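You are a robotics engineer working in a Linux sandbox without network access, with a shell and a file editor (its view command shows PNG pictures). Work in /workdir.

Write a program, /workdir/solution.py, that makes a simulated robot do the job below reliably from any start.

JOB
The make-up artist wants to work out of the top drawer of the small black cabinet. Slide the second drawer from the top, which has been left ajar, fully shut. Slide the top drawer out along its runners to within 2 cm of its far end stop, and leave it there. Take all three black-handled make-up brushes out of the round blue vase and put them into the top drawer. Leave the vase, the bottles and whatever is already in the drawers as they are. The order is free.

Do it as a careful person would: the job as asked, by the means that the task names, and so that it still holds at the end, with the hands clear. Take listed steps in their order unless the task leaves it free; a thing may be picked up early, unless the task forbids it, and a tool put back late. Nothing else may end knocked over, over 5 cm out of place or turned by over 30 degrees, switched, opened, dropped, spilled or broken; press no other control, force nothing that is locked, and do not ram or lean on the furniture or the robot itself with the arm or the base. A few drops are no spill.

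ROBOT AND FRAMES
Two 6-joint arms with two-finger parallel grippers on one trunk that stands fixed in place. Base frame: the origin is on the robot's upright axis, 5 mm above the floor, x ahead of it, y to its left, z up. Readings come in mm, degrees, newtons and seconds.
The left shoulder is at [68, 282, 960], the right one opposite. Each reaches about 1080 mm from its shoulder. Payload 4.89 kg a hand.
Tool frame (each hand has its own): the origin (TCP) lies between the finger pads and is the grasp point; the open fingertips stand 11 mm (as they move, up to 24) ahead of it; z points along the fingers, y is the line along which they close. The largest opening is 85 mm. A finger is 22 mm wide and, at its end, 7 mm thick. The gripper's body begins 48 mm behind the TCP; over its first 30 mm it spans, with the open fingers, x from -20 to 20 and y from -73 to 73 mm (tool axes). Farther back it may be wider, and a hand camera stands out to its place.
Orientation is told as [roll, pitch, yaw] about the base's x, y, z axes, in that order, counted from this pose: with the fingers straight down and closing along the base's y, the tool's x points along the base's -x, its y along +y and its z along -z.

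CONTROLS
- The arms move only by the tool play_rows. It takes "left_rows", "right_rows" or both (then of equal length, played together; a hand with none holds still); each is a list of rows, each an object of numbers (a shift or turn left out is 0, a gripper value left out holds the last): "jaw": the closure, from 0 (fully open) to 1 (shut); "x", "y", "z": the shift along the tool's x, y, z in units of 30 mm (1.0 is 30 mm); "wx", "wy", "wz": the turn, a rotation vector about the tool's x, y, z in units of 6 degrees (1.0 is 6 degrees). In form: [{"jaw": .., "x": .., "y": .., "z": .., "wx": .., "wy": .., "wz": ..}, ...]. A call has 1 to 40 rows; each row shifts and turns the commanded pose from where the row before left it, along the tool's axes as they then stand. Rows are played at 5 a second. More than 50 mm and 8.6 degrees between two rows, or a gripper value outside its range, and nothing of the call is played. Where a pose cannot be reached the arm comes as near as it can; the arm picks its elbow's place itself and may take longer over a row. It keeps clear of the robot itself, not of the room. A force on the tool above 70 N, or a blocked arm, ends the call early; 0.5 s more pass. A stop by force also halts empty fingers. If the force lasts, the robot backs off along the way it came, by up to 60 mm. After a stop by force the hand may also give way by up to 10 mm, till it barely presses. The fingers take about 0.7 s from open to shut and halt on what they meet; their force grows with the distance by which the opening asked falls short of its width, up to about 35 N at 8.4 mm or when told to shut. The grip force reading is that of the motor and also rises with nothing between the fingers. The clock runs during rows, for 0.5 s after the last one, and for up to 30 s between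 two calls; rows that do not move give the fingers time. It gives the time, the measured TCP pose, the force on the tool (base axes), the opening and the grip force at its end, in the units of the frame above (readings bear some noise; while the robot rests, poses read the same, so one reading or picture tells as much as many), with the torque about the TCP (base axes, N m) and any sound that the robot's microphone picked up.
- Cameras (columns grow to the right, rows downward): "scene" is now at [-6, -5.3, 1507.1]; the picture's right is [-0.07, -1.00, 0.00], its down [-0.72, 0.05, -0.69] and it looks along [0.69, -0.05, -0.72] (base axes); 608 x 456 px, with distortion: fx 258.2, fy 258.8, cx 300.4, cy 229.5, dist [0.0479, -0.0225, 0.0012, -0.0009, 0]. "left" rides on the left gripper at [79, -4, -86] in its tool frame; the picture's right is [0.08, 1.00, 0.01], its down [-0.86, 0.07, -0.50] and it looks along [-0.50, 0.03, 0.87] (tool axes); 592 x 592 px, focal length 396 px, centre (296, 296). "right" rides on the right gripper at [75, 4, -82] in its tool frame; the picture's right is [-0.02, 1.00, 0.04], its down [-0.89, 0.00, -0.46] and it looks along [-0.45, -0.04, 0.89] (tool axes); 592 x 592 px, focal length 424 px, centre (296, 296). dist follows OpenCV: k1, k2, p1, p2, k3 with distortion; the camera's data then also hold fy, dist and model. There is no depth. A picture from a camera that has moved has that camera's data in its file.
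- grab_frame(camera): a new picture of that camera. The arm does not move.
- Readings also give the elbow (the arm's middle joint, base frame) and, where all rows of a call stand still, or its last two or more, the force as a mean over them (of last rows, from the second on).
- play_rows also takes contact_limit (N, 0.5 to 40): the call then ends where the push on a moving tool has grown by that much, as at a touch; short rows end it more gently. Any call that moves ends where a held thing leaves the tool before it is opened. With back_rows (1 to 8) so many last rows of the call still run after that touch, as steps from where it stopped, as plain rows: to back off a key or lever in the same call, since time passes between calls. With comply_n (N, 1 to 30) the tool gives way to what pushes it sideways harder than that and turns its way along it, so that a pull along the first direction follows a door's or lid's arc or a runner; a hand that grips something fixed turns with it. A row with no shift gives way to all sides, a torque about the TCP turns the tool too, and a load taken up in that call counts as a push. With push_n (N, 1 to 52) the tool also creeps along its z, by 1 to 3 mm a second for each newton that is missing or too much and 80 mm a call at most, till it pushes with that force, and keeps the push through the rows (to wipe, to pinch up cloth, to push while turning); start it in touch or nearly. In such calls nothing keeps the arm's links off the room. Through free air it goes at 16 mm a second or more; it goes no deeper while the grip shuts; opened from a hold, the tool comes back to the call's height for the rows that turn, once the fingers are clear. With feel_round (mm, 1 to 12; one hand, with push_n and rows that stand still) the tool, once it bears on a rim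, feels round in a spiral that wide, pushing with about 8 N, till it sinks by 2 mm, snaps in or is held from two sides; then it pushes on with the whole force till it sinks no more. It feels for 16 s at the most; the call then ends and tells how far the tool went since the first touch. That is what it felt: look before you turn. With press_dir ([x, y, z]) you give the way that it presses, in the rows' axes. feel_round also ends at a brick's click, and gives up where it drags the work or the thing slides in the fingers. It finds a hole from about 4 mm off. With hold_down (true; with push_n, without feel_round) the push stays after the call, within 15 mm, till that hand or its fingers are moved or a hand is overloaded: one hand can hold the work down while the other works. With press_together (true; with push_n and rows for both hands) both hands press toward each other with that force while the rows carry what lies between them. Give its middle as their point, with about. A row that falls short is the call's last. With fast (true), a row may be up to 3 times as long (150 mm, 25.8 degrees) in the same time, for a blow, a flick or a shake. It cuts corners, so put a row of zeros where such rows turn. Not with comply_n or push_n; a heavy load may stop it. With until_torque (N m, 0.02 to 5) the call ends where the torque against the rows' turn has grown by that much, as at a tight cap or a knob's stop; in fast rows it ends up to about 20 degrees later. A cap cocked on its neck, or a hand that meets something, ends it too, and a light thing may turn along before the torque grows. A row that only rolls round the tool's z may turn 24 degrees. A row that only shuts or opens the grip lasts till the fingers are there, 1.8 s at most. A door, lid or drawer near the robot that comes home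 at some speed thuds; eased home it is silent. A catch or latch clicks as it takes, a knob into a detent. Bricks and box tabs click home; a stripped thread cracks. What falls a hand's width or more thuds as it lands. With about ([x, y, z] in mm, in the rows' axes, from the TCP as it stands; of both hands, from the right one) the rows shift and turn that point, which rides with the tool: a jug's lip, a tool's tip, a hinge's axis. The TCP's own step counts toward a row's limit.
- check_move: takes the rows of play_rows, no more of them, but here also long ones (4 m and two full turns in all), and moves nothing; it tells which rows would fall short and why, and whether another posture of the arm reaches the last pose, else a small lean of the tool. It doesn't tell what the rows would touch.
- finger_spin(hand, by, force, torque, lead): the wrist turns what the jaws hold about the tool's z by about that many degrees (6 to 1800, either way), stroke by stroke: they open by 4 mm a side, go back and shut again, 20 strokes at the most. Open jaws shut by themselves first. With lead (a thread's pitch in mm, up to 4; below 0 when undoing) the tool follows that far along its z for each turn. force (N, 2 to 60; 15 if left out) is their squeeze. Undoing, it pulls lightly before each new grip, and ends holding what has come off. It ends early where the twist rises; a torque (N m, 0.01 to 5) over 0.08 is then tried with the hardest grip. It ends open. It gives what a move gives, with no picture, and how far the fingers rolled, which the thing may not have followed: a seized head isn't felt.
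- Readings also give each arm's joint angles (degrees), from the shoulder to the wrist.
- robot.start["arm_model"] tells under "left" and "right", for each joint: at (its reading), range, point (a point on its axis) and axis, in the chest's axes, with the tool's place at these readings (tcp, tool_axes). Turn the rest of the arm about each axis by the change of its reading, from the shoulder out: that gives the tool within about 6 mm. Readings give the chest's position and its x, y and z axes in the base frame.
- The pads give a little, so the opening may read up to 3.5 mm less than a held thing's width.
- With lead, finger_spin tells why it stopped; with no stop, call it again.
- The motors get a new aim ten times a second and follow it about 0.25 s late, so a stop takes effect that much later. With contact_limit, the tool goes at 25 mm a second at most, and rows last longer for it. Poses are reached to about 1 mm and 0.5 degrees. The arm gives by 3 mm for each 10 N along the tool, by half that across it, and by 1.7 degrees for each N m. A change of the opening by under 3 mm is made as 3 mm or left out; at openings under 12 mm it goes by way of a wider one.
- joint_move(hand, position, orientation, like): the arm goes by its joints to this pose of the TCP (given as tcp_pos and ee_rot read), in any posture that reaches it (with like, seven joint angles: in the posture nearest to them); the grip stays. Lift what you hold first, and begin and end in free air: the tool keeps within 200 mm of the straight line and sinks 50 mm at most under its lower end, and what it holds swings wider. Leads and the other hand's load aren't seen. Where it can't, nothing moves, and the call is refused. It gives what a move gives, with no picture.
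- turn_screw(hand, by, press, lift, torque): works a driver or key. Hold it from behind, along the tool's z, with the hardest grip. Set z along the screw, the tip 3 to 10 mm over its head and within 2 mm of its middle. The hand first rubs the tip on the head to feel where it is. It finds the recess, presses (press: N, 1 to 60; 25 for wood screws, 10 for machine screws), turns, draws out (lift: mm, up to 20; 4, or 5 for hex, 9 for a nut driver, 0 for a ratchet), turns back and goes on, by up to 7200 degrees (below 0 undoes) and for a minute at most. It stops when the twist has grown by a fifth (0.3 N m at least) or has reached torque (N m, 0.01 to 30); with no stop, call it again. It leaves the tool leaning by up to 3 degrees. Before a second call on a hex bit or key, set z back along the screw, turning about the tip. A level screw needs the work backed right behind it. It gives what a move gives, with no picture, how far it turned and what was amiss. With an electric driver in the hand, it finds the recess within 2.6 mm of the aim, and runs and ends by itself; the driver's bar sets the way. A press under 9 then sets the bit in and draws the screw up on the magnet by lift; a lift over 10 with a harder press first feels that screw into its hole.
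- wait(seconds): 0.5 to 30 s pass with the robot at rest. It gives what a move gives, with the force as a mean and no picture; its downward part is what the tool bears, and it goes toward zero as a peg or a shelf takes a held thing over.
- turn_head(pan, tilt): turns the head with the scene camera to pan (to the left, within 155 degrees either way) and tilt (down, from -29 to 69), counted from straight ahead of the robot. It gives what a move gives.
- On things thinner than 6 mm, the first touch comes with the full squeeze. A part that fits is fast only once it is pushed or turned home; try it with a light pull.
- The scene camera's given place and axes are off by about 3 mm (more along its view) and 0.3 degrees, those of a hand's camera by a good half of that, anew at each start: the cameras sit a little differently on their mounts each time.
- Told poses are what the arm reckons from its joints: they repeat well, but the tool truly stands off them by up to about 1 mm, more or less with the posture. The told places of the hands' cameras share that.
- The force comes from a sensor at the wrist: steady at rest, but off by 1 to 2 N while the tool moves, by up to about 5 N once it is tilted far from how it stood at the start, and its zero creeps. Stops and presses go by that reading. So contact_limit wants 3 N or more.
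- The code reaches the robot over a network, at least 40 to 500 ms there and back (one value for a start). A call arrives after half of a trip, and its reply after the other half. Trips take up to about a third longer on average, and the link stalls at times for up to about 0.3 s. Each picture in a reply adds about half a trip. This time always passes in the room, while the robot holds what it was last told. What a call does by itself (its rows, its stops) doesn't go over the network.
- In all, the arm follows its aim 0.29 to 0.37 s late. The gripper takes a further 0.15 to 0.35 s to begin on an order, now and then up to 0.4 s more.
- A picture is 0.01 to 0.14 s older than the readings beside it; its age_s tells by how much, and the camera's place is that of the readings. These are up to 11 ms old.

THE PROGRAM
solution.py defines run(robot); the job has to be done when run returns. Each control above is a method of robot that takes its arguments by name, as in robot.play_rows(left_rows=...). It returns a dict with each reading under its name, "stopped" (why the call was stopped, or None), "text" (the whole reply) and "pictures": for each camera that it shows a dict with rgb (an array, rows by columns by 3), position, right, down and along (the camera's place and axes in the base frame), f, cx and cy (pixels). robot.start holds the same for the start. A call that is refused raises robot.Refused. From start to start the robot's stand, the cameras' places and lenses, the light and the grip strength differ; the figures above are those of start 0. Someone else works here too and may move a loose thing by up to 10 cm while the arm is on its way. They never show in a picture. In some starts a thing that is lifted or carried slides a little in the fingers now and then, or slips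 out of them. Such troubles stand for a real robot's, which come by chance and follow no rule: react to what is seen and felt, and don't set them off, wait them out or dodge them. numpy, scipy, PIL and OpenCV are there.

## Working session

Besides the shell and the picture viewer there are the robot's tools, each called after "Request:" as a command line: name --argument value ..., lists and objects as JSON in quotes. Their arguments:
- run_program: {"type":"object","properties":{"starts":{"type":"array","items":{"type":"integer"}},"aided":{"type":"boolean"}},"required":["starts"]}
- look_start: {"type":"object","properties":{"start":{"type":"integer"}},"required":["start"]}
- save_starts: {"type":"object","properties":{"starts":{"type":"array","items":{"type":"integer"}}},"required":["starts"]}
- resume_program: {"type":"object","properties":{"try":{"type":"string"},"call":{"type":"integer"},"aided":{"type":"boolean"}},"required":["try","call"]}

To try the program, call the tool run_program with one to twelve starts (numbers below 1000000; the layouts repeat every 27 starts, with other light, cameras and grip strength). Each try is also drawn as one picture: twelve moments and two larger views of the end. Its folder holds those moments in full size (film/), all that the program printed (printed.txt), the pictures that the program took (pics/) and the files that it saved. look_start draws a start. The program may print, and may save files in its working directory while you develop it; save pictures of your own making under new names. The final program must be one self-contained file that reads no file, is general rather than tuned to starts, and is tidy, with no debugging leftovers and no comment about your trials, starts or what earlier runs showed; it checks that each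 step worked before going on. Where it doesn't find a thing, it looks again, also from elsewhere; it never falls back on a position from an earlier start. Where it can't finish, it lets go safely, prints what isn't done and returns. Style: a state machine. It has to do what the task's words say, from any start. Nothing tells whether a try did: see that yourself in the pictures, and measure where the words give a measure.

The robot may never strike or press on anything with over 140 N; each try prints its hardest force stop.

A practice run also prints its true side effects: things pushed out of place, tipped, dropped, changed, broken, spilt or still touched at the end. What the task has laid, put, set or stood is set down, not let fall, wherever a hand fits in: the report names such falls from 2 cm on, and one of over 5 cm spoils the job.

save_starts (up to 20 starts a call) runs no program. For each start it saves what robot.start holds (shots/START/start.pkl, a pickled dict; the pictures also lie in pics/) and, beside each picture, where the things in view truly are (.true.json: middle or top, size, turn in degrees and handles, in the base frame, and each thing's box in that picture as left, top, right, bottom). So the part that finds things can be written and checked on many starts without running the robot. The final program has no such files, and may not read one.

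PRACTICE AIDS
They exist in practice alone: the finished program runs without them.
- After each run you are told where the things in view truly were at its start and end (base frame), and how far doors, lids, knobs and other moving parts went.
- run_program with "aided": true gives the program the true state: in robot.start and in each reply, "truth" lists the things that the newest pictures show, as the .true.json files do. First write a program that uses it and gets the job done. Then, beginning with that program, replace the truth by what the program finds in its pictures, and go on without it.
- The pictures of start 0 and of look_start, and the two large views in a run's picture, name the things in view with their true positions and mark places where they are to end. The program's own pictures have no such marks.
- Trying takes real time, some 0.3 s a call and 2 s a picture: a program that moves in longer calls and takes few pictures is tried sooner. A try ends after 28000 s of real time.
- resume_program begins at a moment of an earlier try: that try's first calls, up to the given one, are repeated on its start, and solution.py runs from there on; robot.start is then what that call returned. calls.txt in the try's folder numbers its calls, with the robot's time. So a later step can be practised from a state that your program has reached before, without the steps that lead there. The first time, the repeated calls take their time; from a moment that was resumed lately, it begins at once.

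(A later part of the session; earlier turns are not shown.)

```bash
cd /workdir && cat src/1_head.py src/2_vision.py
```

```text
"""Shut the second drawer, open the top one and move three brushes into it.

Lengths are in mm, angles in degrees, forces in N.  The cabinet's frame has its
origin in the middle of the shut top drawer's handle, x into the cabinet, z up.
"""
import copy
import itertools
from collections import Counter, namedtuple
from functools import cached_property

import cv2
import numpy as np
from scipy import ndimage
from scipy.spatial.transform import Rotation

UP = np.array([0.0, 0.0, 1.0])
FINGERS_DOWN = np.diag([-1.0, 1.0, -1.0])

# The cabinet's build, in its own frame; a box is its ranges in x, y and z.
BAR_HALF_LENGTH = 80
DRAWER_PITCH = 189
DRAWER_TRAVEL = 300
TOP_Z = 101
DRAWER_FLOOR_Z = -101
CARCASS = ((35, 480), (-215, 215), (-800, TOP_Z))
DRAWER_INSIDE = ((66, 448), (-176, 176))
DRAWER_PARTS = (((-6, 35), (-86, 86), (-6, 6)),
                ((35, 54), (-212, 212), (-116, 74)),
                ((54, 66), (-195, 195), (-116, 48)),
                ((54, 460), (-195, -176), (-116, 48)),
                ((54, 460), (176, 195), (-116, 48)))
FRONT_EDGES = ((-5, 68, 0), (5, 68, 0), (33, 170, 74), (52, 170, 74))       # x, half the length, z
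HEADROOM = 350          # kept free over the top until its bottles have been seen

# Round things as (place along the axis, radius).
BRUSH_COUNT = 3
BRUSH_PROFILE = np.array([(-71, 4.0), (19, 5.2), (41.5, 5.8), (57, 9.0), (71, 5.5)])
STEM_PROFILE = np.array([(0, 5.0), (71, 4.0)])      # what shows of a brush that stands on its bristles
FERRULE = 30            # the middle of a brush's metal band, along its axis
VASE_PROFILE = np.array([(0, 30), (12, 40), (24, 44.5), (38, 45.5), (52, 43), (64, 37), (74, 29)])

LINK_RADIUS = 66        # the arm's links, with a margin
MARGIN = 22             # kept between the hand and all things, where there is room
PINCH_Z = 17            # where along the tool's z a brush is held
BAR_Z = 12              # where along the tool's z a handle is held
FULL_OPENING = 85
BRUSH_OPENING = 22
RELEASE_OPENING = 30
BAR_OPENING = 34
CATCH_PULL = 26         # the arm gives, so a pull this long on a held drawer comes to about 60 N

Pose = namedtuple("Pose", "p R")
Brush = namedtuple("Brush", "centre axis")      # the axis points to the bristles
Solid = namedtuple("Solid", "foot profile")     # an upright round thing


class Setback(Exception):
    """A step did not work."""


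# ------------------------------------------------------------------ geometry

def unit(v):
    v = np.asarray(v, float)
    return v / np.linalg.norm(v, axis=-1, keepdims=True)


def length(v):
    return np.linalg.norm(v, axis=-1)


def direction(azimuth, elevation):
    a, e = np.broadcast_arrays(np.radians(azimuth), np.radians(elevation))
    return np.stack([np.cos(a) * np.cos(e), np.sin(a) * np.cos(e), np.sin(e)], -1)


def turn(axis, degrees):
    return Rotation.from_euler(axis, degrees, degrees=True).as_matrix()


def turn_between(a, b):
    """The rotation vector, in a's axes, that turns orientation a into b."""
    return Rotation.from_matrix(np.swapaxes(a, -1, -2) @ b).as_rotvec()


def tool_axes(heading, tilt, roll=0):
    """Fingers that lean by tilt from straight down toward heading."""
    return turn("z", heading) @ turn("y", -tilt) @ FINGERS_DOWN @ turn("z", roll)


def axes_from(z, y):
    """Right-handed axes with the given z, and y as near as may be to the given one."""
    z = unit(z)
    x = unit(np.cross(y, z))
    return np.stack([x, np.cross(z, x), np.broadcast_to(z, x.shape)], -1)


def axes_about(z):
    return axes_from(z, np.cross(UP, z) + (0, 1e-3, 0))


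def lattice(*ranges):
    return np.stack(np.meshgrid(*ranges, indexing="ij"), -1).astype(float)


def shifted(pose, by):
    return Pose(pose.p + by, pose.R)


def backed(pose, by):
    return Pose(pose.p - by * pose.R[..., 2], pose.R)


def placed(pose, points):
    """Points given in a pose's frame (or in each of many), in the base frame."""
    return pose.p[..., None, :] + points @ np.swapaxes(pose.R, -1, -2)


def steps(start, waypoints, step=30.0, swing=6.0):
    """The poses along straight legs from start through the waypoints."""
    poses = []
    for a, b in zip([start, *waypoints], waypoints):
        w = turn_between(a.R, b.R)
        n = int(max(length(b.p - a.p) / step, np.degrees(length(w)) / swing)) + 1
        poses += [Pose(a.p + (b.p - a.p) * t, a.R @ cv2.Rodrigues(w * t)[0])
                  for t in np.arange(1, n + 1) / n]
    return poses


def stacked(poses):
    return Pose(np.array([pose.p for pose in poses]), np.array([pose.R for pose in poses]))


def chosen(poses, which):
    return Pose(poses.p[which], poses.R[which])


def alike(a, b, mm, degrees):
    return length(a.p - b.p) < mm and np.degrees(length(turn_between(a.R, b.R))) < degrees


def brush_points(brush, along=np.linspace(-68, 66, 12)):
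    return brush.centre + np.multiply.outer(along, brush.axis)


def bottle_profile(radius, height):
    """The profile of a bottle with a sloping shoulder and a screw cap (or of each of many)."""
    cap = 4.2 + 0.44 * radius
    return np.stack([np.stack([0 * height, height - 25 - radius, height - 24, height], -1),
                     np.stack([radius, radius, cap, cap], -1)], -1)


def hand_boxes(opening):
    """The gripper as boxes in the tool's frame: (fingers and palm, what is behind them)."""
    h = opening / 2
    tip = 24 - 13 * (opening / FULL_OPENING) ** 2.5
    finger = [((-11, 11), (h, h + 7), (tip - 38, tip)),
              ((-7, 7), (h + 7, h + 13), (tip - 38, tip - 6)),
              ((-14, 14), (h - 1, h + 29), (tip - 52, tip - 40))]
    for t in np.linspace(0, 1, 5):
        y, z = (1 - t) * (h + 31) + t * 68, (1 - t) * (tip - 45) - t * 71
        finger.append(((-13, 13), (y - 12, y), (z - 10, z)))
        y, z = (1 - t) * h + t * 8, (1 - t) * (tip - 56) - t * 75
        finger.append(((-19, 19), (y, y + 12), (z - 10, z)))
    front = finger + [(x, (-y[1], -y[0]), z) for x, y, z in finger]
    front.append(((-16, 16), (-30, 30), (-85, -48)))
    return front, [((-54, -36), (-18, 18), (-120, -82)), ((62, 104), (-26, 26), (-118, -80))]


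def hand_points(opening):
    """Points on the surface of gripper, camera and wrist, in the tool's frame."""
    front, back = hand_boxes(opening)
    parts = []
    for box, pitch in [(box, 14) for box in front] + [(box, 22) for box in back]:
        ticks = [np.linspace(a, b, int(np.ceil((b - a) / pitch)) + 1) for a, b in box]
        parts.append(lattice(*ticks).reshape(-1, 3))
    ring = 39 * direction(np.arange(0, 360, 30), 0)
    return np.vstack(parts + [ring + z * UP for z in range(-202, -100, 20)])


class Cabinet:
    """Where the cabinet stands and how far its drawers, counted from the top, are out."""

    def __init__(self, origin, yaw):
        self.origin, self.yaw, self.out = np.array(origin, float), yaw, [0.0, 0.0, 0.0]

    @property
    def axes(self):
        return turn("z", self.yaw)

    @property
    def top_z(self):
        return self.origin[2] + TOP_Z

    @property
    def floor_z(self):
        return self.origin[2] + DRAWER_FLOOR_Z

    def to_base(self, points):
        return self.origin + np.asarray(points, float) @ self.axes.T

    def to_local(self, points):
        return (points - self.origin) @ self.axes

    def drawer_shift(self, level):
        return np.array([-self.out[level], 0, -DRAWER_PITCH * level])

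    def handle(self, level):
        return self.to_base(self.drawer_shift(level))

    def boxes(self):
        return [np.array(CARCASS)] + [np.array(part) + self.drawer_shift(level)[:, None]
                                      for level in (0, 1) for part in DRAWER_PARTS]

    def ground_under(self, point):
        """The height of what lies under a point: the cabinet's top or the top drawer's floor."""
        return self.top_z if point[2] > self.top_z else self.floor_z

    def open_floor(self):
        """The ranges in x and y of the part of the top drawer's floor that lies open."""
        return (DRAWER_INSIDE[0][0] - self.out[0], CARCASS[0][0] + 40), DRAWER_INSIDE[1]


def solid_distance(solid, points):
    """How far points are from an upright round thing; below 0 inside it."""
    r = np.hypot(points[..., 0] - solid.foot[0], points[..., 1] - solid.foot[1])
    z = points[..., 2] - solid.foot[2]
    outline = np.vstack([solid.profile, (solid.profile[-1, 0], 0)])
    gap = np.full(r.shape, np.inf)
    for (z0, r0), (dz, dr) in zip(outline, np.diff(outline, axis=0)):
        t = np.clip(((z - z0) * dz + (r - r0) * dr) / (dz * dz + dr * dr), 0, 1)
        gap = np.minimum(gap, np.hypot(z - z0 - t * dz, r - r0 - t * dr))
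    return np.where(r < np.interp(z, *solid.profile.T, left=0, right=0), -gap, gap)


def brush_distance(brush, points):
    offset = points - brush.centre
    s = np.clip(offset @ brush.axis, -68, 66)
    return length(offset - s[..., None] * brush.axis) - np.interp(s, *BRUSH_PROFILE.T)


class Obstacles:
    """Everything that hand and arm have to keep off."""

    def __init__(self, cabinet, solids=(), brushes=(), boxes=()):
        self.cabinet, self.solids, self.brushes = cabinet, list(solids), list(brushes)
        self.boxes = cabinet.boxes() + [np.array(box) for box in boxes]

    def distance(self, points):
        """How far the points are from the nearest obstacle, up to 70 mm."""
        local = np.moveaxis(self.cabinet.to_local(points), -1, 0).astype(np.float32, order="C")
        gap = np.full(points.shape[:-1], 70.0)
        for box in self.boxes:
            out = np.array([np.maximum(float(a) - v, v - float(b)) for v, (a, b) in zip(local, box)])
            gap = np.minimum(gap, np.sqrt((np.maximum(out, 0) ** 2).sum(0)) + np.minimum(out.max(0), 0))
        for solid in self.solids:
            x, y, z = self.cabinet.to_local(solid.foot).tolist()
            near = (local[0] - x) ** 2 + (local[1] - y) ** 2 < 120 ** 2
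            near &= local[2] < z + solid.profile[-1, 0] + 70
            gap[near] = np.minimum(gap[near], solid_distance(solid, points[near]))
        for brush in self.brushes:
            gap = np.minimum(gap, brush_distance(brush, points))
        return gap

    def clearance(self, poses, points, above=-np.inf):
        """The least distance of points that ride with the tool, at each of the poses.

        Points under the height `above` count as lying at it, which leaves the ground there out.
        """
        gaps = np.zeros(len(poses.p))
        for part in (slice(i, i + 100) for i in range(0, len(gaps), 100)):
            cloud = np.maximum(placed(chosen(poses, part), points), (-np.inf, -np.inf, above))
            gaps[part] = self.distance(cloud).min(-1)
        return gaps

    def clear_ways(self, start, ways, points):
        """The ways that keep the margin; then, roomiest first, those no tighter than their ends."""
        tight = []
        for way in ways:
            gaps = self.clearance(stacked([start] + steps(start, way, 15, 4)), points)
            rise = 2.0 * np.arange(len(gaps))
            escape = np.minimum(gaps[0] + rise, gaps[-1] + rise[::-1]).clip(None, 5)
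            if gaps.min() > MARGIN:
                yield way
            elif (gaps > np.maximum(escape, min(gaps[0], gaps[-1])) - 1.5).all():
                tight.append((np.square((MARGIN - gaps).clip(0)).sum() + 2 * len(gaps), way))
        yield from (way for _, way in sorted(tight, key=lambda option: option[0]))


# -------------------------------------------------------------------- seeing

# Where an outline is looked for: sides as a part of the profile plus a share of it,
# rims as (corner of the profile, angle from the side that faces the camera).
Marks = namedtuple("Marks", "sides rims")
BOTTLE_MARKS = Marks((0.15, 0.35, 0.55, 0.75, 0.93, 1.25, 1.7, 2.3, 2.7),
                     ((0, 25), (2, 25), (3, 25), (3, 130), (3, 165)))
VASE_MARKS = Marks(np.arange(1.25, 6, 0.5), ((6, 20), (6, 70), (6, 120), (6, 160)))
BRUSH_MARKS = Marks((0.15, 0.4, 0.6, 0.75, 0.9, 1.2, 1.5, 1.8, 2.2, 2.5, 2.8, 3.2, 3.5, 3.8),
                    ((1, 25), (2, 25), (4, 155)))
STEM_MARKS = Marks((0.25, 0.4, 0.55, 0.7, 0.82, 0.94), ((1, 25), (1, 155)))
JAR_MARKS = Marks((0.3, 0.7), ((1, 15), (1, 45), (1, 75), (1, 105), (1, 135), (1, 165)))


def blur(image, sigma):
    return cv2.GaussianBlur(image, (0, 0), sigma)


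def disc(size):
    return cv2.getStructuringElement(cv2.MORPH_ELLIPSE, (int(size) | 1,) * 2)


class View:
    """A picture without distortion, its camera, and which pixels the fingers leave free."""

    def __init__(self, picture, fingers=()):
        self.eye, self.focal, rgb = np.array(picture["position"], float), picture["f"], picture["rgb"]
        lens = np.array([[self.focal, 0, picture["cx"]],
                         [0, picture.get("fy", self.focal), picture["cy"]], [0, 0, 1]])
        if "dist" in picture:
            rgb = cv2.undistort(rgb, lens, np.array(picture["dist"], float))
        self.matrix = (axes_from(picture["along"], picture["down"]) @ lens.T).astype(np.float32)
        self.rgb = np.asarray(rgb, np.float32) / 255
        self.tone = blur(np.sqrt(self.rgb.mean(2)), 0.7)
        self.free, self.spread_edges = self.outside(fingers, 7), {}

    def outside(self, bodies, margin):
        """1 at the pixels that lie farther than margin from all the bodies' convex hulls."""
        mask = np.ones(self.tone.shape, np.float32)
        for points in bodies:
            cv2.fillConvexPoly(mask, cv2.convexHull(self.project(points).round().astype(np.int32)), 0)
        return cv2.erode(mask, disc(2 * margin))

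    def without(self, bodies):
        """This view with the bodies blanked out."""
        view = copy.copy(self)
        view.free, view.spread_edges = self.free * self.outside(bodies, 3), {}
        return view

    def project(self, points):
        q = (points - self.eye).astype(np.float32) @ self.matrix
        return q[..., :2] / np.maximum(q[..., 2:], 1)

    def pixels_per_mm(self, point):
        return self.focal / length(point - self.eye)

    def read(self, image, pixels):
        """The image's values at any array of pixels; 0 outside the picture."""
        flat = pixels.reshape(-1, 2)
        rows = np.pad(flat, ((0, -len(flat) % 1024), (0, 0))).reshape(-1, 1024, 2)
        values = cv2.remap(image, rows, None, cv2.INTER_LINEAR).reshape(-1, *image.shape[2:])
        return values[:len(flat)].reshape(pixels.shape[:-1] + image.shape[2:])

    def sample(self, image, points):
        return self.read(image, self.project(points))

    def chrome(self, near):
        """How much each pixel looks like a thin bright bar on black, at about that place."""
        tone, scale = np.sqrt(self.rgb.mean(2)), self.pixels_per_mm(near)
        ground = cv2.morphologyEx(blur(tone, 1), cv2.MORPH_OPEN, disc(22 * scale + 3))
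        bright = np.clip((tone - ground - 0.05) / 0.15, 0, 1) * (ground < 0.5) * self.free
        return cv2.morphologyEx(bright, cv2.MORPH_CLOSE, disc(4 * scale))

    @cached_property
    def edges(self):
        """At each pixel a vector at twice the gradient's angle, of length 1 on a clean edge."""
< truncated lines 366-379 >
...s = self.project(points)
        dx, dy = np.moveaxis(self.project(points + tangents) - pixels, -1, 0)
        a, b, free = np.moveaxis(self.read(self.spread_edges[sigma], pixels), -1, 0)
        return np.clip((a * (dy * dy - dx * dx) - 2 * b * dx * dy) / (dx * dx + dy * dy + 1e-4), -1, 1), free


def refine(score, start, spread, rounds=7, count=250):
    """The parameters near start with the highest score, and that score."""
    random = np.random.default_rng(0)
    elite = np.array(start, float)[None]
    cloud = elite + random.normal(size=(count, len(start))) * spread
    for _ in range(rounds):
        cloud = np.vstack([elite, cloud])
        scores = score(cloud)
        elite = cloud[np.argsort(-scores)[:count // 12]]
        cloud = elite[:5].mean(0) + random.normal(size=(count, len(elite))) @ (
            elite - elite.mean(0)) * 1.2 / np.sqrt(len(elite))
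    return elite[0], scores.max()


def peaks(places, scores, size, count):
    """The places with the highest local maxima of a grid of scores."""
    top = (scores == ndimage.maximum_filter(scores, size)) & (scores > 0)
    return places[top][np.argsort(-scores[top])[:count]]


def camera_error(view, pose):
    """How far a hand's camera sits from its told place, judged by the edges of the wide open pads."""
    pad = np.array([((-11, 42.5, -24), (-11, 42.5, 4)), ((11, 42.5, -24), (11, 42.5, 4)),
                    ((11, 50, -24), (11, 50, 6)), ((-6, 42.5, 11), (6, 42.5, 11)),
                    ((-9, 42.5, -26.5), (9, 42.5, -26.5)), ((10, 43.5, 10), (10, 49, 10)),
                    ((-11, 43, -26.5), (-11, 46, -26.5))], float)
    starts, ends = np.swapaxes(np.vstack([pad, pad * (1, -1, 1)]), 0, 1)
    points, tangents = np.linspace(starts, ends, 6).reshape(-1, 3), np.tile(unit(ends - starts), (6, 1))

    def score(errors, slack=0.3):
        seen_at = placed(pose, points - errors[:, None])
        return view.edge_support(seen_at, tangents @ pose.R.T, slack)[0].mean(1)

    grid = lattice(*[np.arange(-8, 8.1, 0.8)] * 3).reshape(-1, 3)
    error, merit = refine(score, grid[score(grid, 0.6).argmax()], 0.5, 4)
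    return error if merit > 0.25 else np.zeros(3)


def fit_handle(views, centre, yaw):
    """The level bar near centre that all the views show best: ((x, y, z, yaw), score)."""
    ends = BAR_HALF_LENGTH + np.arange(2, 15, 4)
    places = np.r_[np.linspace(-1, 1, 40) * (BAR_HALF_LENGTH - 2), ends, -ends]
    weights = np.where(np.abs(places) < BAR_HALF_LENGTH, 1, -1) / 40
    maps = [blur(view.chrome(centre), max(3 * view.pixels_per_mm(centre), 1)) for view in views]

    def score(bars):
        points = bars[:, None, :3] + places[:, None] * direction(bars[:, 3:] + 90, 0)
        each = np.array([view.sample(image, points) @ weights for view, image in zip(views, maps)])
        return (each.mean(0) + each.min(0)) / 2
    return refine(score, [*centre, yaw], (6, 12, 6, 3))


def measure_drawer(views, cabinet, level, span=(-40, DRAWER_TRAVEL + 30)):
    """How far, within span, the handle of that drawer is seen to be out; None if it is not seen."""
    outs = np.arange(*span, dtype=float)
    points = cabinet.to_base(lattice(-outs, np.linspace(-65, 65, 27), [-DRAWER_PITCH * level])[:, :, 0])
    each = [view.sample(view.chrome(cabinet.handle(level)), points).mean(1) for view in views]
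    support = ndimage.gaussian_filter1d(np.sum(np.square(each), 0), 3)
    return outs[support.argmax()] if support.max() > 0.12 else None


def measure_top_drawer(views, cabinet):
    """How far the top drawer is out, by the edges of its handle and front from above; None if not seen."""
    outs, support = np.arange(-20.0, DRAWER_TRAVEL + 30), []
    for x, half, z in FRONT_EDGES:
        points = cabinet.to_base(lattice(x - outs, np.linspace(-half, half, 27), [z])[:, :, 0])
        support += [view.edge_support(points, cabinet.axes[:, 1], 1.5)[0].mean(1) for view in views]
    support = np.mean(support, 0)
    return outs[support.argmax()] if support.max() > 0.25 else None


def find_cabinet(views):
    """The cabinet, from the handles of its two upper drawers; None if they are not both seen."""
    places = lattice(np.arange(280, 950, 6), np.arange(-350, 500, 6), np.arange(600, 950, 6))
    maps = [view.chrome(places.mean((0, 1, 2))) for view in views]
    agreed = np.min([view.sample(cv2.dilate(image, disc(5)), places) for view, image in zip(views, maps)], 0)
    support = ndimage.uniform_filter(agreed, (3, 25, 1))
    bars = [fit_handle(views, place, 0) for place in peaks(places, support, (7, 25, 7), 6)]
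    for bar, score in sorted(bars, key=lambda fit: -fit[1] - fit[0][2] / 1000):
        cabinet = Cabinet(bar[:3], bar[3])
        cabinet.out[1] = measure_drawer(views, cabinet, 1)
        if score > 0.42 and cabinet.out[1] is not None:
            return cabinet
    return None


def outline(eye, base, axis, profile, marks):
    """Points and tangents on the outlines that many round things show to a camera at eye."""
    high = np.sum((eye - base) * axis, -1, keepdims=True)
    toward = eye - base - high * axis
    frame = np.stack([unit(toward), np.cross(axis, unit(toward)), np.broadcast_to(axis, base.shape)], 1)
    profile = np.broadcast_to(profile, (len(base), *profile.shape[-2:]))
    part, share = np.array(marks.sides).astype(int), np.array(marks.sides)[:, None] % 1
    step = profile[:, part + 1] - profile[:, part]
    s, r = np.moveaxis(profile[:, part] + share * step, -1, 0)
    slope = step[..., 1] / step[..., 0]
    cos = np.clip((r + slope * (high - s)) / length(toward)[:, None], -1, 1)
    sin = np.sqrt(1 - cos ** 2)
    points = np.stack([r * cos, r * sin, s], -1)
    tangents = np.stack([slope * cos * sin, slope * sin * sin, sin], -1)
    corner, angle = np.array(marks.rims).T
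    rims = profile[:, corner, 1:] * direction(angle, 0) + profile[:, corner, :1] * UP
    points = np.hstack([points, rims])
    tangents = np.hstack([tangents, np.broadcast_to(direction(angle + 90, 0), rims.shape)])
    points, tangents = (np.hstack([half, half * (1, -1, 1)]) @ frame for half in (points, tangents))
    return base[:, None] + points, tangents


def outline_score(views, base, axis, profile, marks, slack):
    """For each of many round things: how well edges follow what is in view of its outline."""
    support, seen = np.mean([view.edge_support(*outline(view.eye, base, axis, profile, marks), slack)
                             for view in views], (0, 3))
    return support / (0.7 * seen + 0.3)


def surface(base, profile, axis=UP):
    """Points all over a round thing."""
    ring = direction(np.arange(0, 360, 15), 0)
    return base + np.vstack([r * ring + z * UP for z, r in profile]) @ axes_about(axis).T


def presence(views, base, axis, profile, marks):
    """How well the views show a round thing at its place; NaN if they do not take that place in."""
    seen = np.mean([view.sample(view.free, outline(view.eye, base[None], axis, profile, marks)[0])
                    for view in views])
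    nearby = base + lattice(*[np.linspace(-2, 2, 5)] * 3).reshape(-1, 3)
    return outline_score(views, nearby, axis, profile, marks, 0.7).max() if seen > 0.5 else np.nan


def find_vase(views, cabinet):
    """The round blue vase on the cabinet's top; None if it is not seen."""
    places = cabinet.to_base(lattice(np.arange(60, 460, 6), np.arange(-190, 191, 6), [TOP_Z])[:, :, 0])
    blue = 0
    for view in views:
        hue, saturation, value = cv2.split(cv2.cvtColor(blur(view.rgb, 1.5), cv2.COLOR_RGB2HSV))
        mask = (np.abs(hue - 195) < 40) * (saturation > 0.15) * (value > 0.2) * view.free
        blue += view.sample(blur(mask, 20 * view.pixels_per_mm(places.mean((0, 1)))), places + 35 * UP)
    if blue.max() < 0.25 * len(views):
        return None
    foot = peaks(places, blue, 3, 1)[0]
    for slack, spread in ((4, (9, 9, 2)), (1.2, (2, 2, 2))):
        foot, merit = refine(lambda feet: outline_score(views, feet, UP, VASE_PROFILE, VASE_MARKS, slack),
                             foot, spread, 4)
    return Solid(np.r_[foot[:2], cabinet.top_z], VASE_PROFILE) if merit > 0.2 else None


def find_bottles(views, cabinet, vase):
    """The bottles on the cabinet's top; each one found is blanked out, so that fainter ones show."""
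    def score(bottles, slack=1.2):
        feet = np.c_[bottles[:, :2], np.full(len(bottles), cabinet.top_z)]
        return outline_score(views, feet, UP, bottle_profile(*bottles[:, 2:].T), BOTTLE_MARKS, slack)

    grid = lattice(np.arange(50, 470, 6), np.arange(-198, 199, 6), np.arange(105, 330, 12))
    grid = np.concatenate([cabinet.to_base(grid)[..., :2], np.interp(grid[..., 2:], (150, 240), (20, 25)),
                           grid[..., 2:]], -1)
    bunch = Solid(vase.foot, np.array([(70, 22), (148, 36)]))
    views = [view.without([surface(*vase), surface(*bunch)]) for view in views]
    found = [vase]
    for least in (0.33, 0.15):
        rough = np.array([score(row.reshape(-1, 4), 3).reshape(row.shape[:2]) for row in grid])
        starts = [refine(lambda bottles: score(bottles, 2.5), start, (3, 3, 2.5, 10), 3, 120)[0]
                  for start in peaks(grid, rough, (5, 5, 5), 30)]
        fits = [refine(score, start, (1, 1, 1, 3), 3, 120) for start in starts]
        for fit, _ in sorted(fits, key=lambda fit: -fit[1]):
            bottle = Solid(np.r_[fit[:2], cabinet.top_z], bottle_profile(*fit[2:]))
            room = min(length(bottle.foot - other.foot) - other.profile[:, 1].max() for other in found)
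            if score(fit[None])[0] > least and 14 < fit[2] < room + 5:
                found.append(bottle)
                views = [view.without([surface(*bottle)]) for view in views]
    return found[1:]


def find_jars(views, cabinet):
    """The round jars that stand in the open top drawer, found by their light lids."""
    def score(jars):
        r, h = jars[:, 2:].T
        feet = np.c_[jars[:, :2], np.full(len(jars), cabinet.floor_z)]
        return outline_score(views, feet, UP, np.c_[0 * h, r, h, r].reshape(-1, 2, 2), JAR_MARKS, 2)

    places = cabinet.to_base(lattice(*(np.arange(*span, 5) for span in cabinet.open_floor()),
                                     DRAWER_FLOOR_Z + np.arange(25, 150, 5)))
    light = []
    for view in views:
        scale = view.pixels_per_mm(places.mean((0, 1, 2)))
        lids = cv2.morphologyEx((view.tone > 0.55) * view.free, cv2.MORPH_OPEN, disc(20 * scale))
        light.append(view.sample(blur(lids, 18 * scale), places))
    jars = []
    for place in peaks(places, np.sort(light, 0)[-2] - 0.4, (11, 11, 25), 4):
        (x, y, r, h), merit = refine(score, (*place[:2], 36, place[2] - cabinet.floor_z), (4, 4, 6, 8))
        if merit > 0.42 and all(length(jar.foot[:2] - (x, y)) > r for jar in jars):
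            jars.append(Solid(np.array([x, y, cabinet.floor_z]), np.array([(0, r + 3), (h + 4, r + 3)])))
    return jars


def brush_score(views, guesses, slack, profile=BRUSH_PROFILE, marks=BRUSH_MARKS):
    """How well the views show brushes given as rows of (the ferrule's place, the axis)."""
    axes = unit(guesses[:, 3:])
    return outline_score(views, guesses[:, :3] - FERRULE * axes, axes, profile, marks, slack)


def find_brushes(views, ferrules, axes, score, least):
    """The brushes that the views show near any of the given places of the ferrule and axes.

    Each one found is blanked out; fits that run across it keep the score that they had before.
    """
    guesses, fits, found = np.concatenate(np.broadcast_arrays(ferrules, axes), -1).reshape(-1, 6), [], []
    while len(guesses) and len(found) < BRUSH_COUNT:
        rough = np.concatenate([score(views, part, 2)
                                for part in np.array_split(guesses, len(guesses) // 2000 + 1)])
        guesses = guesses[np.argsort(-rough)[:5000]]
        untried = guesses
        while len(fits) < 10 and len(untried):
            fits.append(refine(lambda cloud: score(views, cloud, 0.8), untried[0],
                               (1.5, 1.5, 1.5, 0.06, 0.06, 0.06), 7, 200))
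            untried = untried[length((untried - untried[0]) * np.repeat((1, 20), 3)) > 10]
        best, merit = max(fits, key=lambda fit: fit[1])
        if merit < least:
            break
        brush = Brush(best[:3] - FERRULE * unit(best[3:]), unit(best[3:]))
        found.append(brush)
        views = [view.without([surface(brush.centre, part + (0, 1), brush.axis)
                               for part in (BRUSH_PROFILE[:3], BRUSH_PROFILE[2:])]) for view in views]
        fits = [(fit, merit) for fit, merit in fits if merit > least + 0.1
                and length(fit[:3] - best[:3]) > 20 and abs(unit(fit[3:]) @ brush.axis) < 0.98]
        guesses = guesses[brush_distance(brush, guesses[:, :3]) > 2]
    return found


def find_standing(views, vase):
    """The brushes that stand in the vase, either way up; their axes point upward."""
    def score(views, guesses, slack):
        return np.maximum(brush_score(views, guesses, slack),
                          0.66 * brush_score(views, guesses, slack, STEM_PROFILE, STEM_MARKS))

    def within(radius, step, z):
        points = lattice(*[np.arange(-radius, radius + 1, step)] * 2, [z]).reshape(-1, 3)
        return points[length(points[:, :2]) <= radius]

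    feet, mouths = within(28, 7, 6), within(25, 1.7, VASE_PROFILE[-1, 0])
    axes = unit(mouths[:, None] - feet)
    ferrules = vase.foot + feet + (FERRULE - BRUSH_PROFILE[0, 0]) * axes
    return find_brushes(views, ferrules, axes, score, 0.26)


def find_lying(views, cabinet, area, z, solids):
    """The brushes that lie on a black level area: a ferrule glints between handle and bristles."""
    along = np.array([(21, 25, 30, 35, 39), (-20, -5, 5, 11, 14), (44, 47, 52, 57, 62)]) - FERRULE

    def score(views, guesses, slack):
        axes = unit(guesses[:, 3:])
        points = guesses[:, :3] + np.multiply.outer(along, axes)
        tones = [view.sample(view.tone * view.free, points).mean(1) for view in views]
        band, handle, head = np.stack(tones, 1)
        glint = np.tanh(np.maximum(band - np.maximum(handle, head), 0) / 0.2)
        glint *= 1 + 0.3 * np.tanh((head - handle) / 0.04)
        ends = guesses[:, 2] + np.outer((-71 - FERRULE, 57 - FERRULE), axes[:, 2]) - [[4], [9]]
        hover = np.abs(ends - cabinet.origin[2] - z).sum(0)
        return (0.1 + brush_score(views, guesses, slack)) * (0.7 + glint.mean(0)) - 0.004 * hover

    views = [view.without([surface(*solid) for solid in solids]) for view in views]
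    places = cabinet.to_base(lattice(*(np.arange(*span, 3) for span in area), (z + 8, z + 18)))
    spark = sum(view.sample((blur(view.tone, 2) - blur(view.tone, 7)) * view.free, places) for view in views)
    spots = peaks(places, spark, (3, 3, 1), 60)[:, None] + lattice(*[range(-6, 7, 3)] * 2, [0]).reshape(-1, 3)
    return find_brushes(views, spots[:, :, None], direction(np.arange(0, 360, 8), 2), score, 0.5)
```

```bash
cd /workdir && cat src/3_arm.py
```

```text
# ----------------------------------------------------------------- the robot

class Rig:
    """The robot together with its newest readings."""

    def __init__(self, robot):
        self.robot, self.readings = robot, dict(robot.start)

    def call(self, control, **arguments):
        try:
            reply = getattr(self.robot, control)(**arguments)
        except self.robot.Refused as refusal:
            raise Setback(f"{control} was refused: {refusal}") from refusal
        self.readings.update(reply)
        return reply

    def picture(self, camera):
        return self.call("grab_frame", camera=camera)["pictures"][camera]


class Arm:
    """One arm: its readings, its kinematics, and moves along straight legs."""

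    def __init__(self, rig, side):
        self.rig, self.side = rig, side
        self.sign = 1 if side == "left" else -1
        model = rig.readings["arm_model"][side]
        chest, axes = np.array(rig.readings["chest position"]), np.array(rig.readings["chest axes"])
        self.used = length(np.array(model["axis"])) > 0.5
        self.zero, self.limits = np.array(model["at"])[self.used], np.array(model["range"])[self.used]
        self.pivots = chest + np.array(model["point"])[self.used] @ axes
        self.hinges = unit(np.array(model["axis"])[self.used] @ axes)
        self.tool = Pose(chest + np.array(model["tcp"]) @ axes, (np.array(model["tool_axes"]) @ axes).T)
        self.camera = self.camera_error = None
        self.load = None        # the brush between the fingers, in the tool's frame

    def send(self, control, rows, **options):
        return self.rig.call(control, **{f"{self.side}_rows": rows}, **options)

    def reading(self, name):
        return np.array(self.rig.readings[f"{self.side}_{name}"], float)

    @property
    def pose(self):
        return Pose(self.reading("tcp_pos"), turn("xyz", self.reading("ee_rot")) @ FINGERS_DOWN)

    @property
    def joints(self):
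        return self.reading("joint angles")[self.used]

    @property
    def opening(self):
        return float(self.reading("opening"))

    @property
    def points(self):
        return np.vstack([hand_points(self.opening)] + ([brush_points(self.load)] if self.load else []))

    @property
    def rest(self):
        return Pose(np.array([400.0, self.sign * 440.0, 1150.0]), FINGERS_DOWN)

    def forward(self, joints):
        """Tool poses, joint places and joint axes for rows of joint angles."""
        R, t = np.tile(np.eye(3), (len(joints), 1, 1)), np.zeros((len(joints), 3))
        vectors = np.radians(joints - self.zero)[..., None] * self.hinges
        turns = Rotation.from_rotvec(vectors.reshape(-1, 3)).as_matrix().reshape(-1, 6, 3, 3)
        places, axes = [], []
        for i, (pivot, hinge) in enumerate(zip(self.pivots, self.hinges)):
            places.append(R @ pivot + t)
            axes.append(R @ hinge)
            R = R @ turns[:, i]
            t = places[-1] - R @ pivot
        return Pose(R @ self.tool.p + t, R @ self.tool.R), np.stack(places, 1), np.stack(axes, 1)

    def solve(self, joints, goals, rounds):
        """Joint angles near the given ones for the goals, and which of them are sound."""
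        for _ in range(rounds):
            tool, places, axes = self.forward(joints)
            twist = Rotation.from_matrix(goals.R @ np.swapaxes(tool.R, 1, 2)).as_rotvec()
            error = np.hstack([(goals.p - tool.p) / 300, twist])
            jacobian = np.dstack([np.cross(axes, tool.p[:, None] - places) / 300, axes])
            normal = jacobian @ np.swapaxes(jacobian, 1, 2) + 1e-3 * np.eye(6)
            change = np.linalg.solve(normal, jacobian @ error[..., None])[..., 0]
            joints = joints + np.degrees(np.clip(change, -0.3, 0.3))
        within = ((joints > self.limits[:, 0] + 3) & (joints < self.limits[:, 1] - 3)).all(1)
        bent = (joints[:, 2] > 14) & (np.abs(np.sin(np.radians(joints[:, 4]))) > 0.25)
        return joints, within & bent & (length(error) < 0.02)

    def reaches(self, goals):
        """Which of many poses the arm can take without changing its posture."""
        start, joints = self.pose, np.tile(self.joints, (len(goals.p), 1))
        w = turn_between(start.R, goals.R)
        for t in np.linspace(0.05, 1, 20):
            on_way = Pose(start.p + t * (goals.p - start.p),
                          start.R @ Rotation.from_rotvec(t * w).as_matrix())
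            joints, _ = self.solve(joints, on_way, 1)
        joints[:, 5] = (joints[:, 5] + 180) % 360 - 180
        return self.solve(joints, goals, 5)[1]

    def rows(self, waypoints, step, swing):
        poses = [self.pose] + steps(self.pose, waypoints, step, swing)
        moves = [np.r_[a.R.T @ (b.p - a.p) / 30, np.degrees(turn_between(a.R, b.R)) / 6]
                 for a, b in zip(poses, poses[1:])]
        return [dict(zip(("x", "y", "z", "wx", "wy", "wz"), move.tolist())) for move in moves]

    def can_follow(self, waypoints, obstacles):
        """Whether the joints allow these legs, with the links clear of room and robot."""
        track = [self.joints[None]]
        for pose in steps(self.pose, waypoints):
            angles, sound = self.solve(track[-1], pose, 3)
            if not sound[0]:
                return False
            track.append(angles)
        tool, places, _ = self.forward(np.vstack(track[1:]))
        chain = [places[:, 2], places[:, 3], places[:, 4], places[:, 5] - 100 * tool.R[..., 2]]
        links = np.concatenate([np.linspace(a, b, 8) for a, b in zip(chain, chain[1:])])
        if obstacles and obstacles.distance(links).min() < LINK_RADIUS:
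            return False
        for scale in (2, 3, 5, 9):
            rows = self.rows(waypoints, 15 * scale, 4 * scale)
            if len(rows) <= 40:
                break
        return "fall short" not in self.send("check_move", rows)["text"]

    def route(self, goal, obstacles, points, after=(), then=()):
        """Waypoints that take the tool's points clear to the goal, between the legs `after` and `then`."""
        start = after[-1] if after else self.pose
        options = [[goal]]
        for height in max(start.p[2], goal.p[2]) + np.array([0, 40, 80, 130, 190]):
            first, last = (shifted(pose, (height - pose.p[2]) * UP) for pose in (start, goal))
            hub = Pose(np.array([480.0, (start.p[1] + goal.p[1]) / 2, height]), tool_axes(0, 25))
            options += [[first, last, goal], [first, Pose(last.p, start.R), last, goal],
                        [first, Pose(first.p, goal.R), last, goal], [first, hub, last, goal]]
        if obstacles:
            options = obstacles.clear_ways(start, options, points)
        for way in itertools.islice(options, 12):
            if self.can_follow([*after, *way, *then], obstacles):
                return way
        return None

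    def play(self, waypoints, step=36.0, swing=7.5, **options):
        """Follow the legs; returns why the arm was stopped, or None."""
        rows = self.rows(waypoints, step, swing)
        for i in range(0, len(rows), 40):
            stopped = self.send("play_rows", rows[i:i + 40], **options)["stopped"]
            if stopped:
                return stopped
        return None

    def follow(self, waypoints, step=36.0, swing=7.5):
        """Follow the legs through free air and make sure that the hand arrives."""
        stopped = self.play(waypoints, step, swing)
        if stopped or not alike(self.pose, waypoints[-1], 12, 4):
            raise Setback(f"the {self.side} hand did not arrive: {stopped or 'it fell short'}")

    def feel(self, goal, limit, step=6.0):
        """Go straight toward the goal until something is touched; returns how far short the hand stopped."""
        return length(self.pose.p - goal.p) if self.play([goal], step, contact_limit=limit) else 0

    def travel(self, goal, obstacles):
        if alike(self.pose, goal, 8, 2):
            return
        waypoints = self.route(goal, obstacles, self.points)
        if waypoints is None:
            raise Setback(f"the {self.side} hand has no clear way")
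        self.follow(waypoints)

    def grip(self, opening):
        self.send("play_rows", [{"jaw": 1 - opening / FULL_OPENING}])

    def calibrate(self):
        """Learn where the camera sits on the wide open hand."""
        picture, (p, R) = self.rig.picture(self.side), self.pose
        axes = axes_from(picture["along"], picture["down"])
        self.camera = Pose(R.T @ (picture["position"] - p), R.T @ axes)
        self.camera_error = camera_error(View(picture), self.pose)

    def look(self):
        self.rig.call("wait", seconds=0.5)
        in_front = [lattice(*box).reshape(-1, 3) for box in hand_boxes(self.opening)[0]]
        if self.load:
            in_front.append(surface(self.load.centre, BRUSH_PROFILE[:3], self.load.axis))
        picture = self.rig.picture(self.side)
        return View({**picture, "position": picture["position"] + self.pose.R @ self.camera_error},
                    [placed(self.pose, points) for points in in_front])

    def look_from(self, eye, target, obstacles):
        """A view of target, clear of the fingers, with the camera at eye; None if it can't get there."""
        sight = axes_from(self.camera.R @ (0, -0.25, 1), (0, 1, 0))
        rolls = turn("z", np.arange(-180, 180, 20))
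        R = axes_from(target - eye, np.cross(UP, target - eye)) @ rolls @ sight.T
        poses, points = Pose(eye - R @ self.camera.p, R), self.points
        usable = self.reaches(poses)
        if obstacles:
            usable &= obstacles.clearance(poses, points) > 25
        effort = length(turn_between(self.pose.R, R)) + length(turn_between(FINGERS_DOWN, R))
        for i in [i for i in np.argsort(effort) if usable[i]][:12:3]:
            waypoints = self.route(chosen(poses, i), obstacles, points)
            if waypoints:
                self.follow(waypoints)
                return self.look()
        return None


# ------------------------------------------------------------------ planning

Pick = namedtuple("Pick", "arm brush way grasp lift")
STANDOFF = 70           # the straight run up to a brush
DESCENT = 130           # the straight way down into the drawer
OVERRUN = 24            # how far under its expected height the ground is still felt for
LYING, UPRIGHT = 0.5, 0.96      # bounds on the upward part of a brush's axis; between them it leans


def held_as(brush, pose):
    """A brush in the frame of the tool at that pose."""
    return Brush(pose.R.T @ (brush.centre - pose.p), pose.R.T @ brush.axis)


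def lifted(brush, grasp, share=1.0):
    """The grasp, raised to free the brush; a leaning one is also swung, so that its foot clears the rim."""
    swing, rise = (0.45, 110) if LYING < brush.axis[2] < UPRIGHT else (0, 95)
    R = Rotation.from_rotvec(share * swing * np.cross(brush.axis, UP)).as_matrix()
    pivot = brush.centre + FERRULE * brush.axis
    return Pose(pivot + (grasp.p - pivot) @ R.T + share * rise * UP, R @ grasp.R)


def grasp_options(brush, obstacles):
    """Pinches of the brush that spare its bristles and touch nothing else, as (merit, pose)."""
    across, standing, options = axes_about(brush.axis), brush.axis[2] > LYING, []
    depth, places = (PINCH_Z, (22, 27, 35)) if standing else (PINCH_Z + 2, (-45, -20, 5, 27))
    for around, slant, along in itertools.product(range(0, 360, 10), (42, 50, 60, 75, 90), places):
        R = across @ tool_axes(around, slant)
        if R[2, 2] < -0.25:
            merit = 0.08 * min(slant, 65) - 0.2 * abs(along) - 0.6 * max(along - FERRULE, 0)
            options.append((merit, backed(Pose(brush.centre + along * brush.axis, R), depth)))
    if brush.axis[2] < UPRIGHT:
        options += [(merit, Pose(p, R @ turn("z", 180))) for merit, (p, R) in options]
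    poses, points = stacked([pose for _, pose in options]), hand_points(BRUSH_OPENING)
    ground = obstacles.cabinet.ground_under(brush.centre)
    sweep = [backed(poses, by) for by in (0, 20, 45, STANDOFF)]
    sweep += [lifted(brush, poses, share) for share in (0.3, 0.65, 1)]
    gaps = np.min([obstacles.clearance(stage, points, ground + 20) for stage in sweep], 0)
    gaps[placed(poses, points)[..., 2].min(1) < ground - 2] = 0
    return [(merit + min(gap, 12 + 0.2 * (gap - 12)), pose)
            for (merit, pose), gap in zip(options, gaps) if gap > 0]


def laying_options(arm, held, obstacles, lying):
    """Poses within reach, the roomiest first, that rest the held brush on the top drawer's floor."""
    cabinet, points = obstacles.cabinet, np.vstack([hand_points(RELEASE_OPENING), brush_points(held)])
    headings, slopes = lattice(cabinet.yaw + np.arange(0, 360, 15), (4, 12)).reshape(-1, 2).T
    level = axes_from(direction(headings, slopes), np.sign(held.axis[0]) * direction(headings - 90, 0))
    R = level @ axes_from(held.axis, (0, 1, 0)).T
    spots = lattice(np.arange(100, 330, 15) - cabinet.out[0], np.arange(-120, 121, 20), [0]).reshape(-1, 3)
    p = cabinet.to_base(spots)[:, None] - R @ held.centre
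    p[..., 2] = cabinet.floor_z - (R[:, 2] @ points.T).min(1)
    poses = Pose(p.reshape(-1, 3), np.tile(R, (len(spots), 1, 1)))
    merits, sparse = -np.tile(slopes, len(spots)), np.vstack([points[::12], brush_points(held)])
    low = placed(poses, np.vstack([points[points[:, 2] > 15], brush_points(held)]))
    for brush in lying:
        merits += np.interp(brush_distance(brush, low).min(1), (4, 10, 18), (-30, -6, 0))
    kept = np.arange(len(merits))
    for sample, count in ((sparse, 800), (points, None)):
        gaps = obstacles.clearance(chosen(poses, kept), sample)
        kept = kept[[i for i in np.argsort(-merits[kept] - np.minimum(gaps, 24 + 0.1 * gaps)) if gaps[i] > 8]]
        if count and len(kept):
            kept = kept[arm.reaches(chosen(poses, kept))][:count]
    return [chosen(poses, i) for i in kept]


def plan_carry(arm, held, obstacles, lying, after=()):
    """A way for the held brush to above a free place in the top drawer, and the pose down there."""
    points, tried = np.vstack([hand_points(10), brush_points(held)]), []
    start = after[-1] if after else arm.pose
    for down in laying_options(arm, held, obstacles, lying):
        if not alike(start, down, np.inf, 150) or any(alike(down, other, 70, 20) for other in tried):
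            continue
        way = arm.route(shifted(down, DESCENT * UP), obstacles, points, after, [down])
        if way:
            return way, down
        tried.append(down)
        if len(tried) == 8:
            break
    return None


def plan_pick(arms, brushes, obstacles_without, lying, failed):
    """The roomiest grasp, unlike the failed picks, that one of the arms can see through to the drawer."""
    options = [(merit, brush, pose) for brush in brushes
               for merit, pose in grasp_options(brush, obstacles_without(brush))]
    if not options:
        raise Setback("there is no room for the fingers at any brush")
    poses = stacked([pose for _, _, pose in options])
    ranked = [(options[i][0] - 2 * rank, arm, *options[i][1:]) for rank, arm in enumerate(arms)
              for i in np.flatnonzero(arm.reaches(poses) & arm.reaches(shifted(poses, 130 * UP)))]
    tried = [(pick.arm, pick.grasp) for pick in failed]
    for _, arm, brush, grasp in sorted(ranked, key=lambda option: -option[0]):
        if len(tried) > 60 or any(arm is other and alike(grasp, pose, 14, 13) for other, pose in tried):
            continue
        tried.append((arm, grasp))
        lift, held = lifted(brush, grasp), held_as(brush, grasp)
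        way = arm.route(backed(grasp, STANDOFF), obstacles_without(None), hand_points(BRUSH_OPENING),
                        then=[grasp, lift])
        if way and plan_carry(arm, held, obstacles_without(brush), lying, [*way, grasp, lift]):
            return Pick(arm, brush, way, grasp, lift)
    raise Setback("no arm can take a brush to the drawer")


def plan_slide(arms, cabinet, level, to, obstacles, attempt):
    """An arm, its way and a grasp of a drawer's handle with which it can slide the drawer that far."""
    stroke = cabinet.axes[:, 0] * (cabinet.out[level] - to)
    for tilt, lean in np.roll([(45, 0), (38, 0), (30, 0), (42, 15), (42, -15), (55, 0)], -attempt, 0):
        for arm in arms:
            R = tool_axes(cabinet.yaw, tilt, 90 * arm.sign) @ turn("y", lean)
            grasp = backed(Pose(cabinet.handle(level), R), BAR_Z)
            end = shifted(grasp, stroke)
            way = arm.route(backed(grasp, 35), obstacles, hand_points(BAR_OPENING))
            if way and arm.can_follow([*way, grasp, end, backed(end, 25)], None):
                return arm, way, grasp
    raise Setback("no arm can slide the drawer")
```

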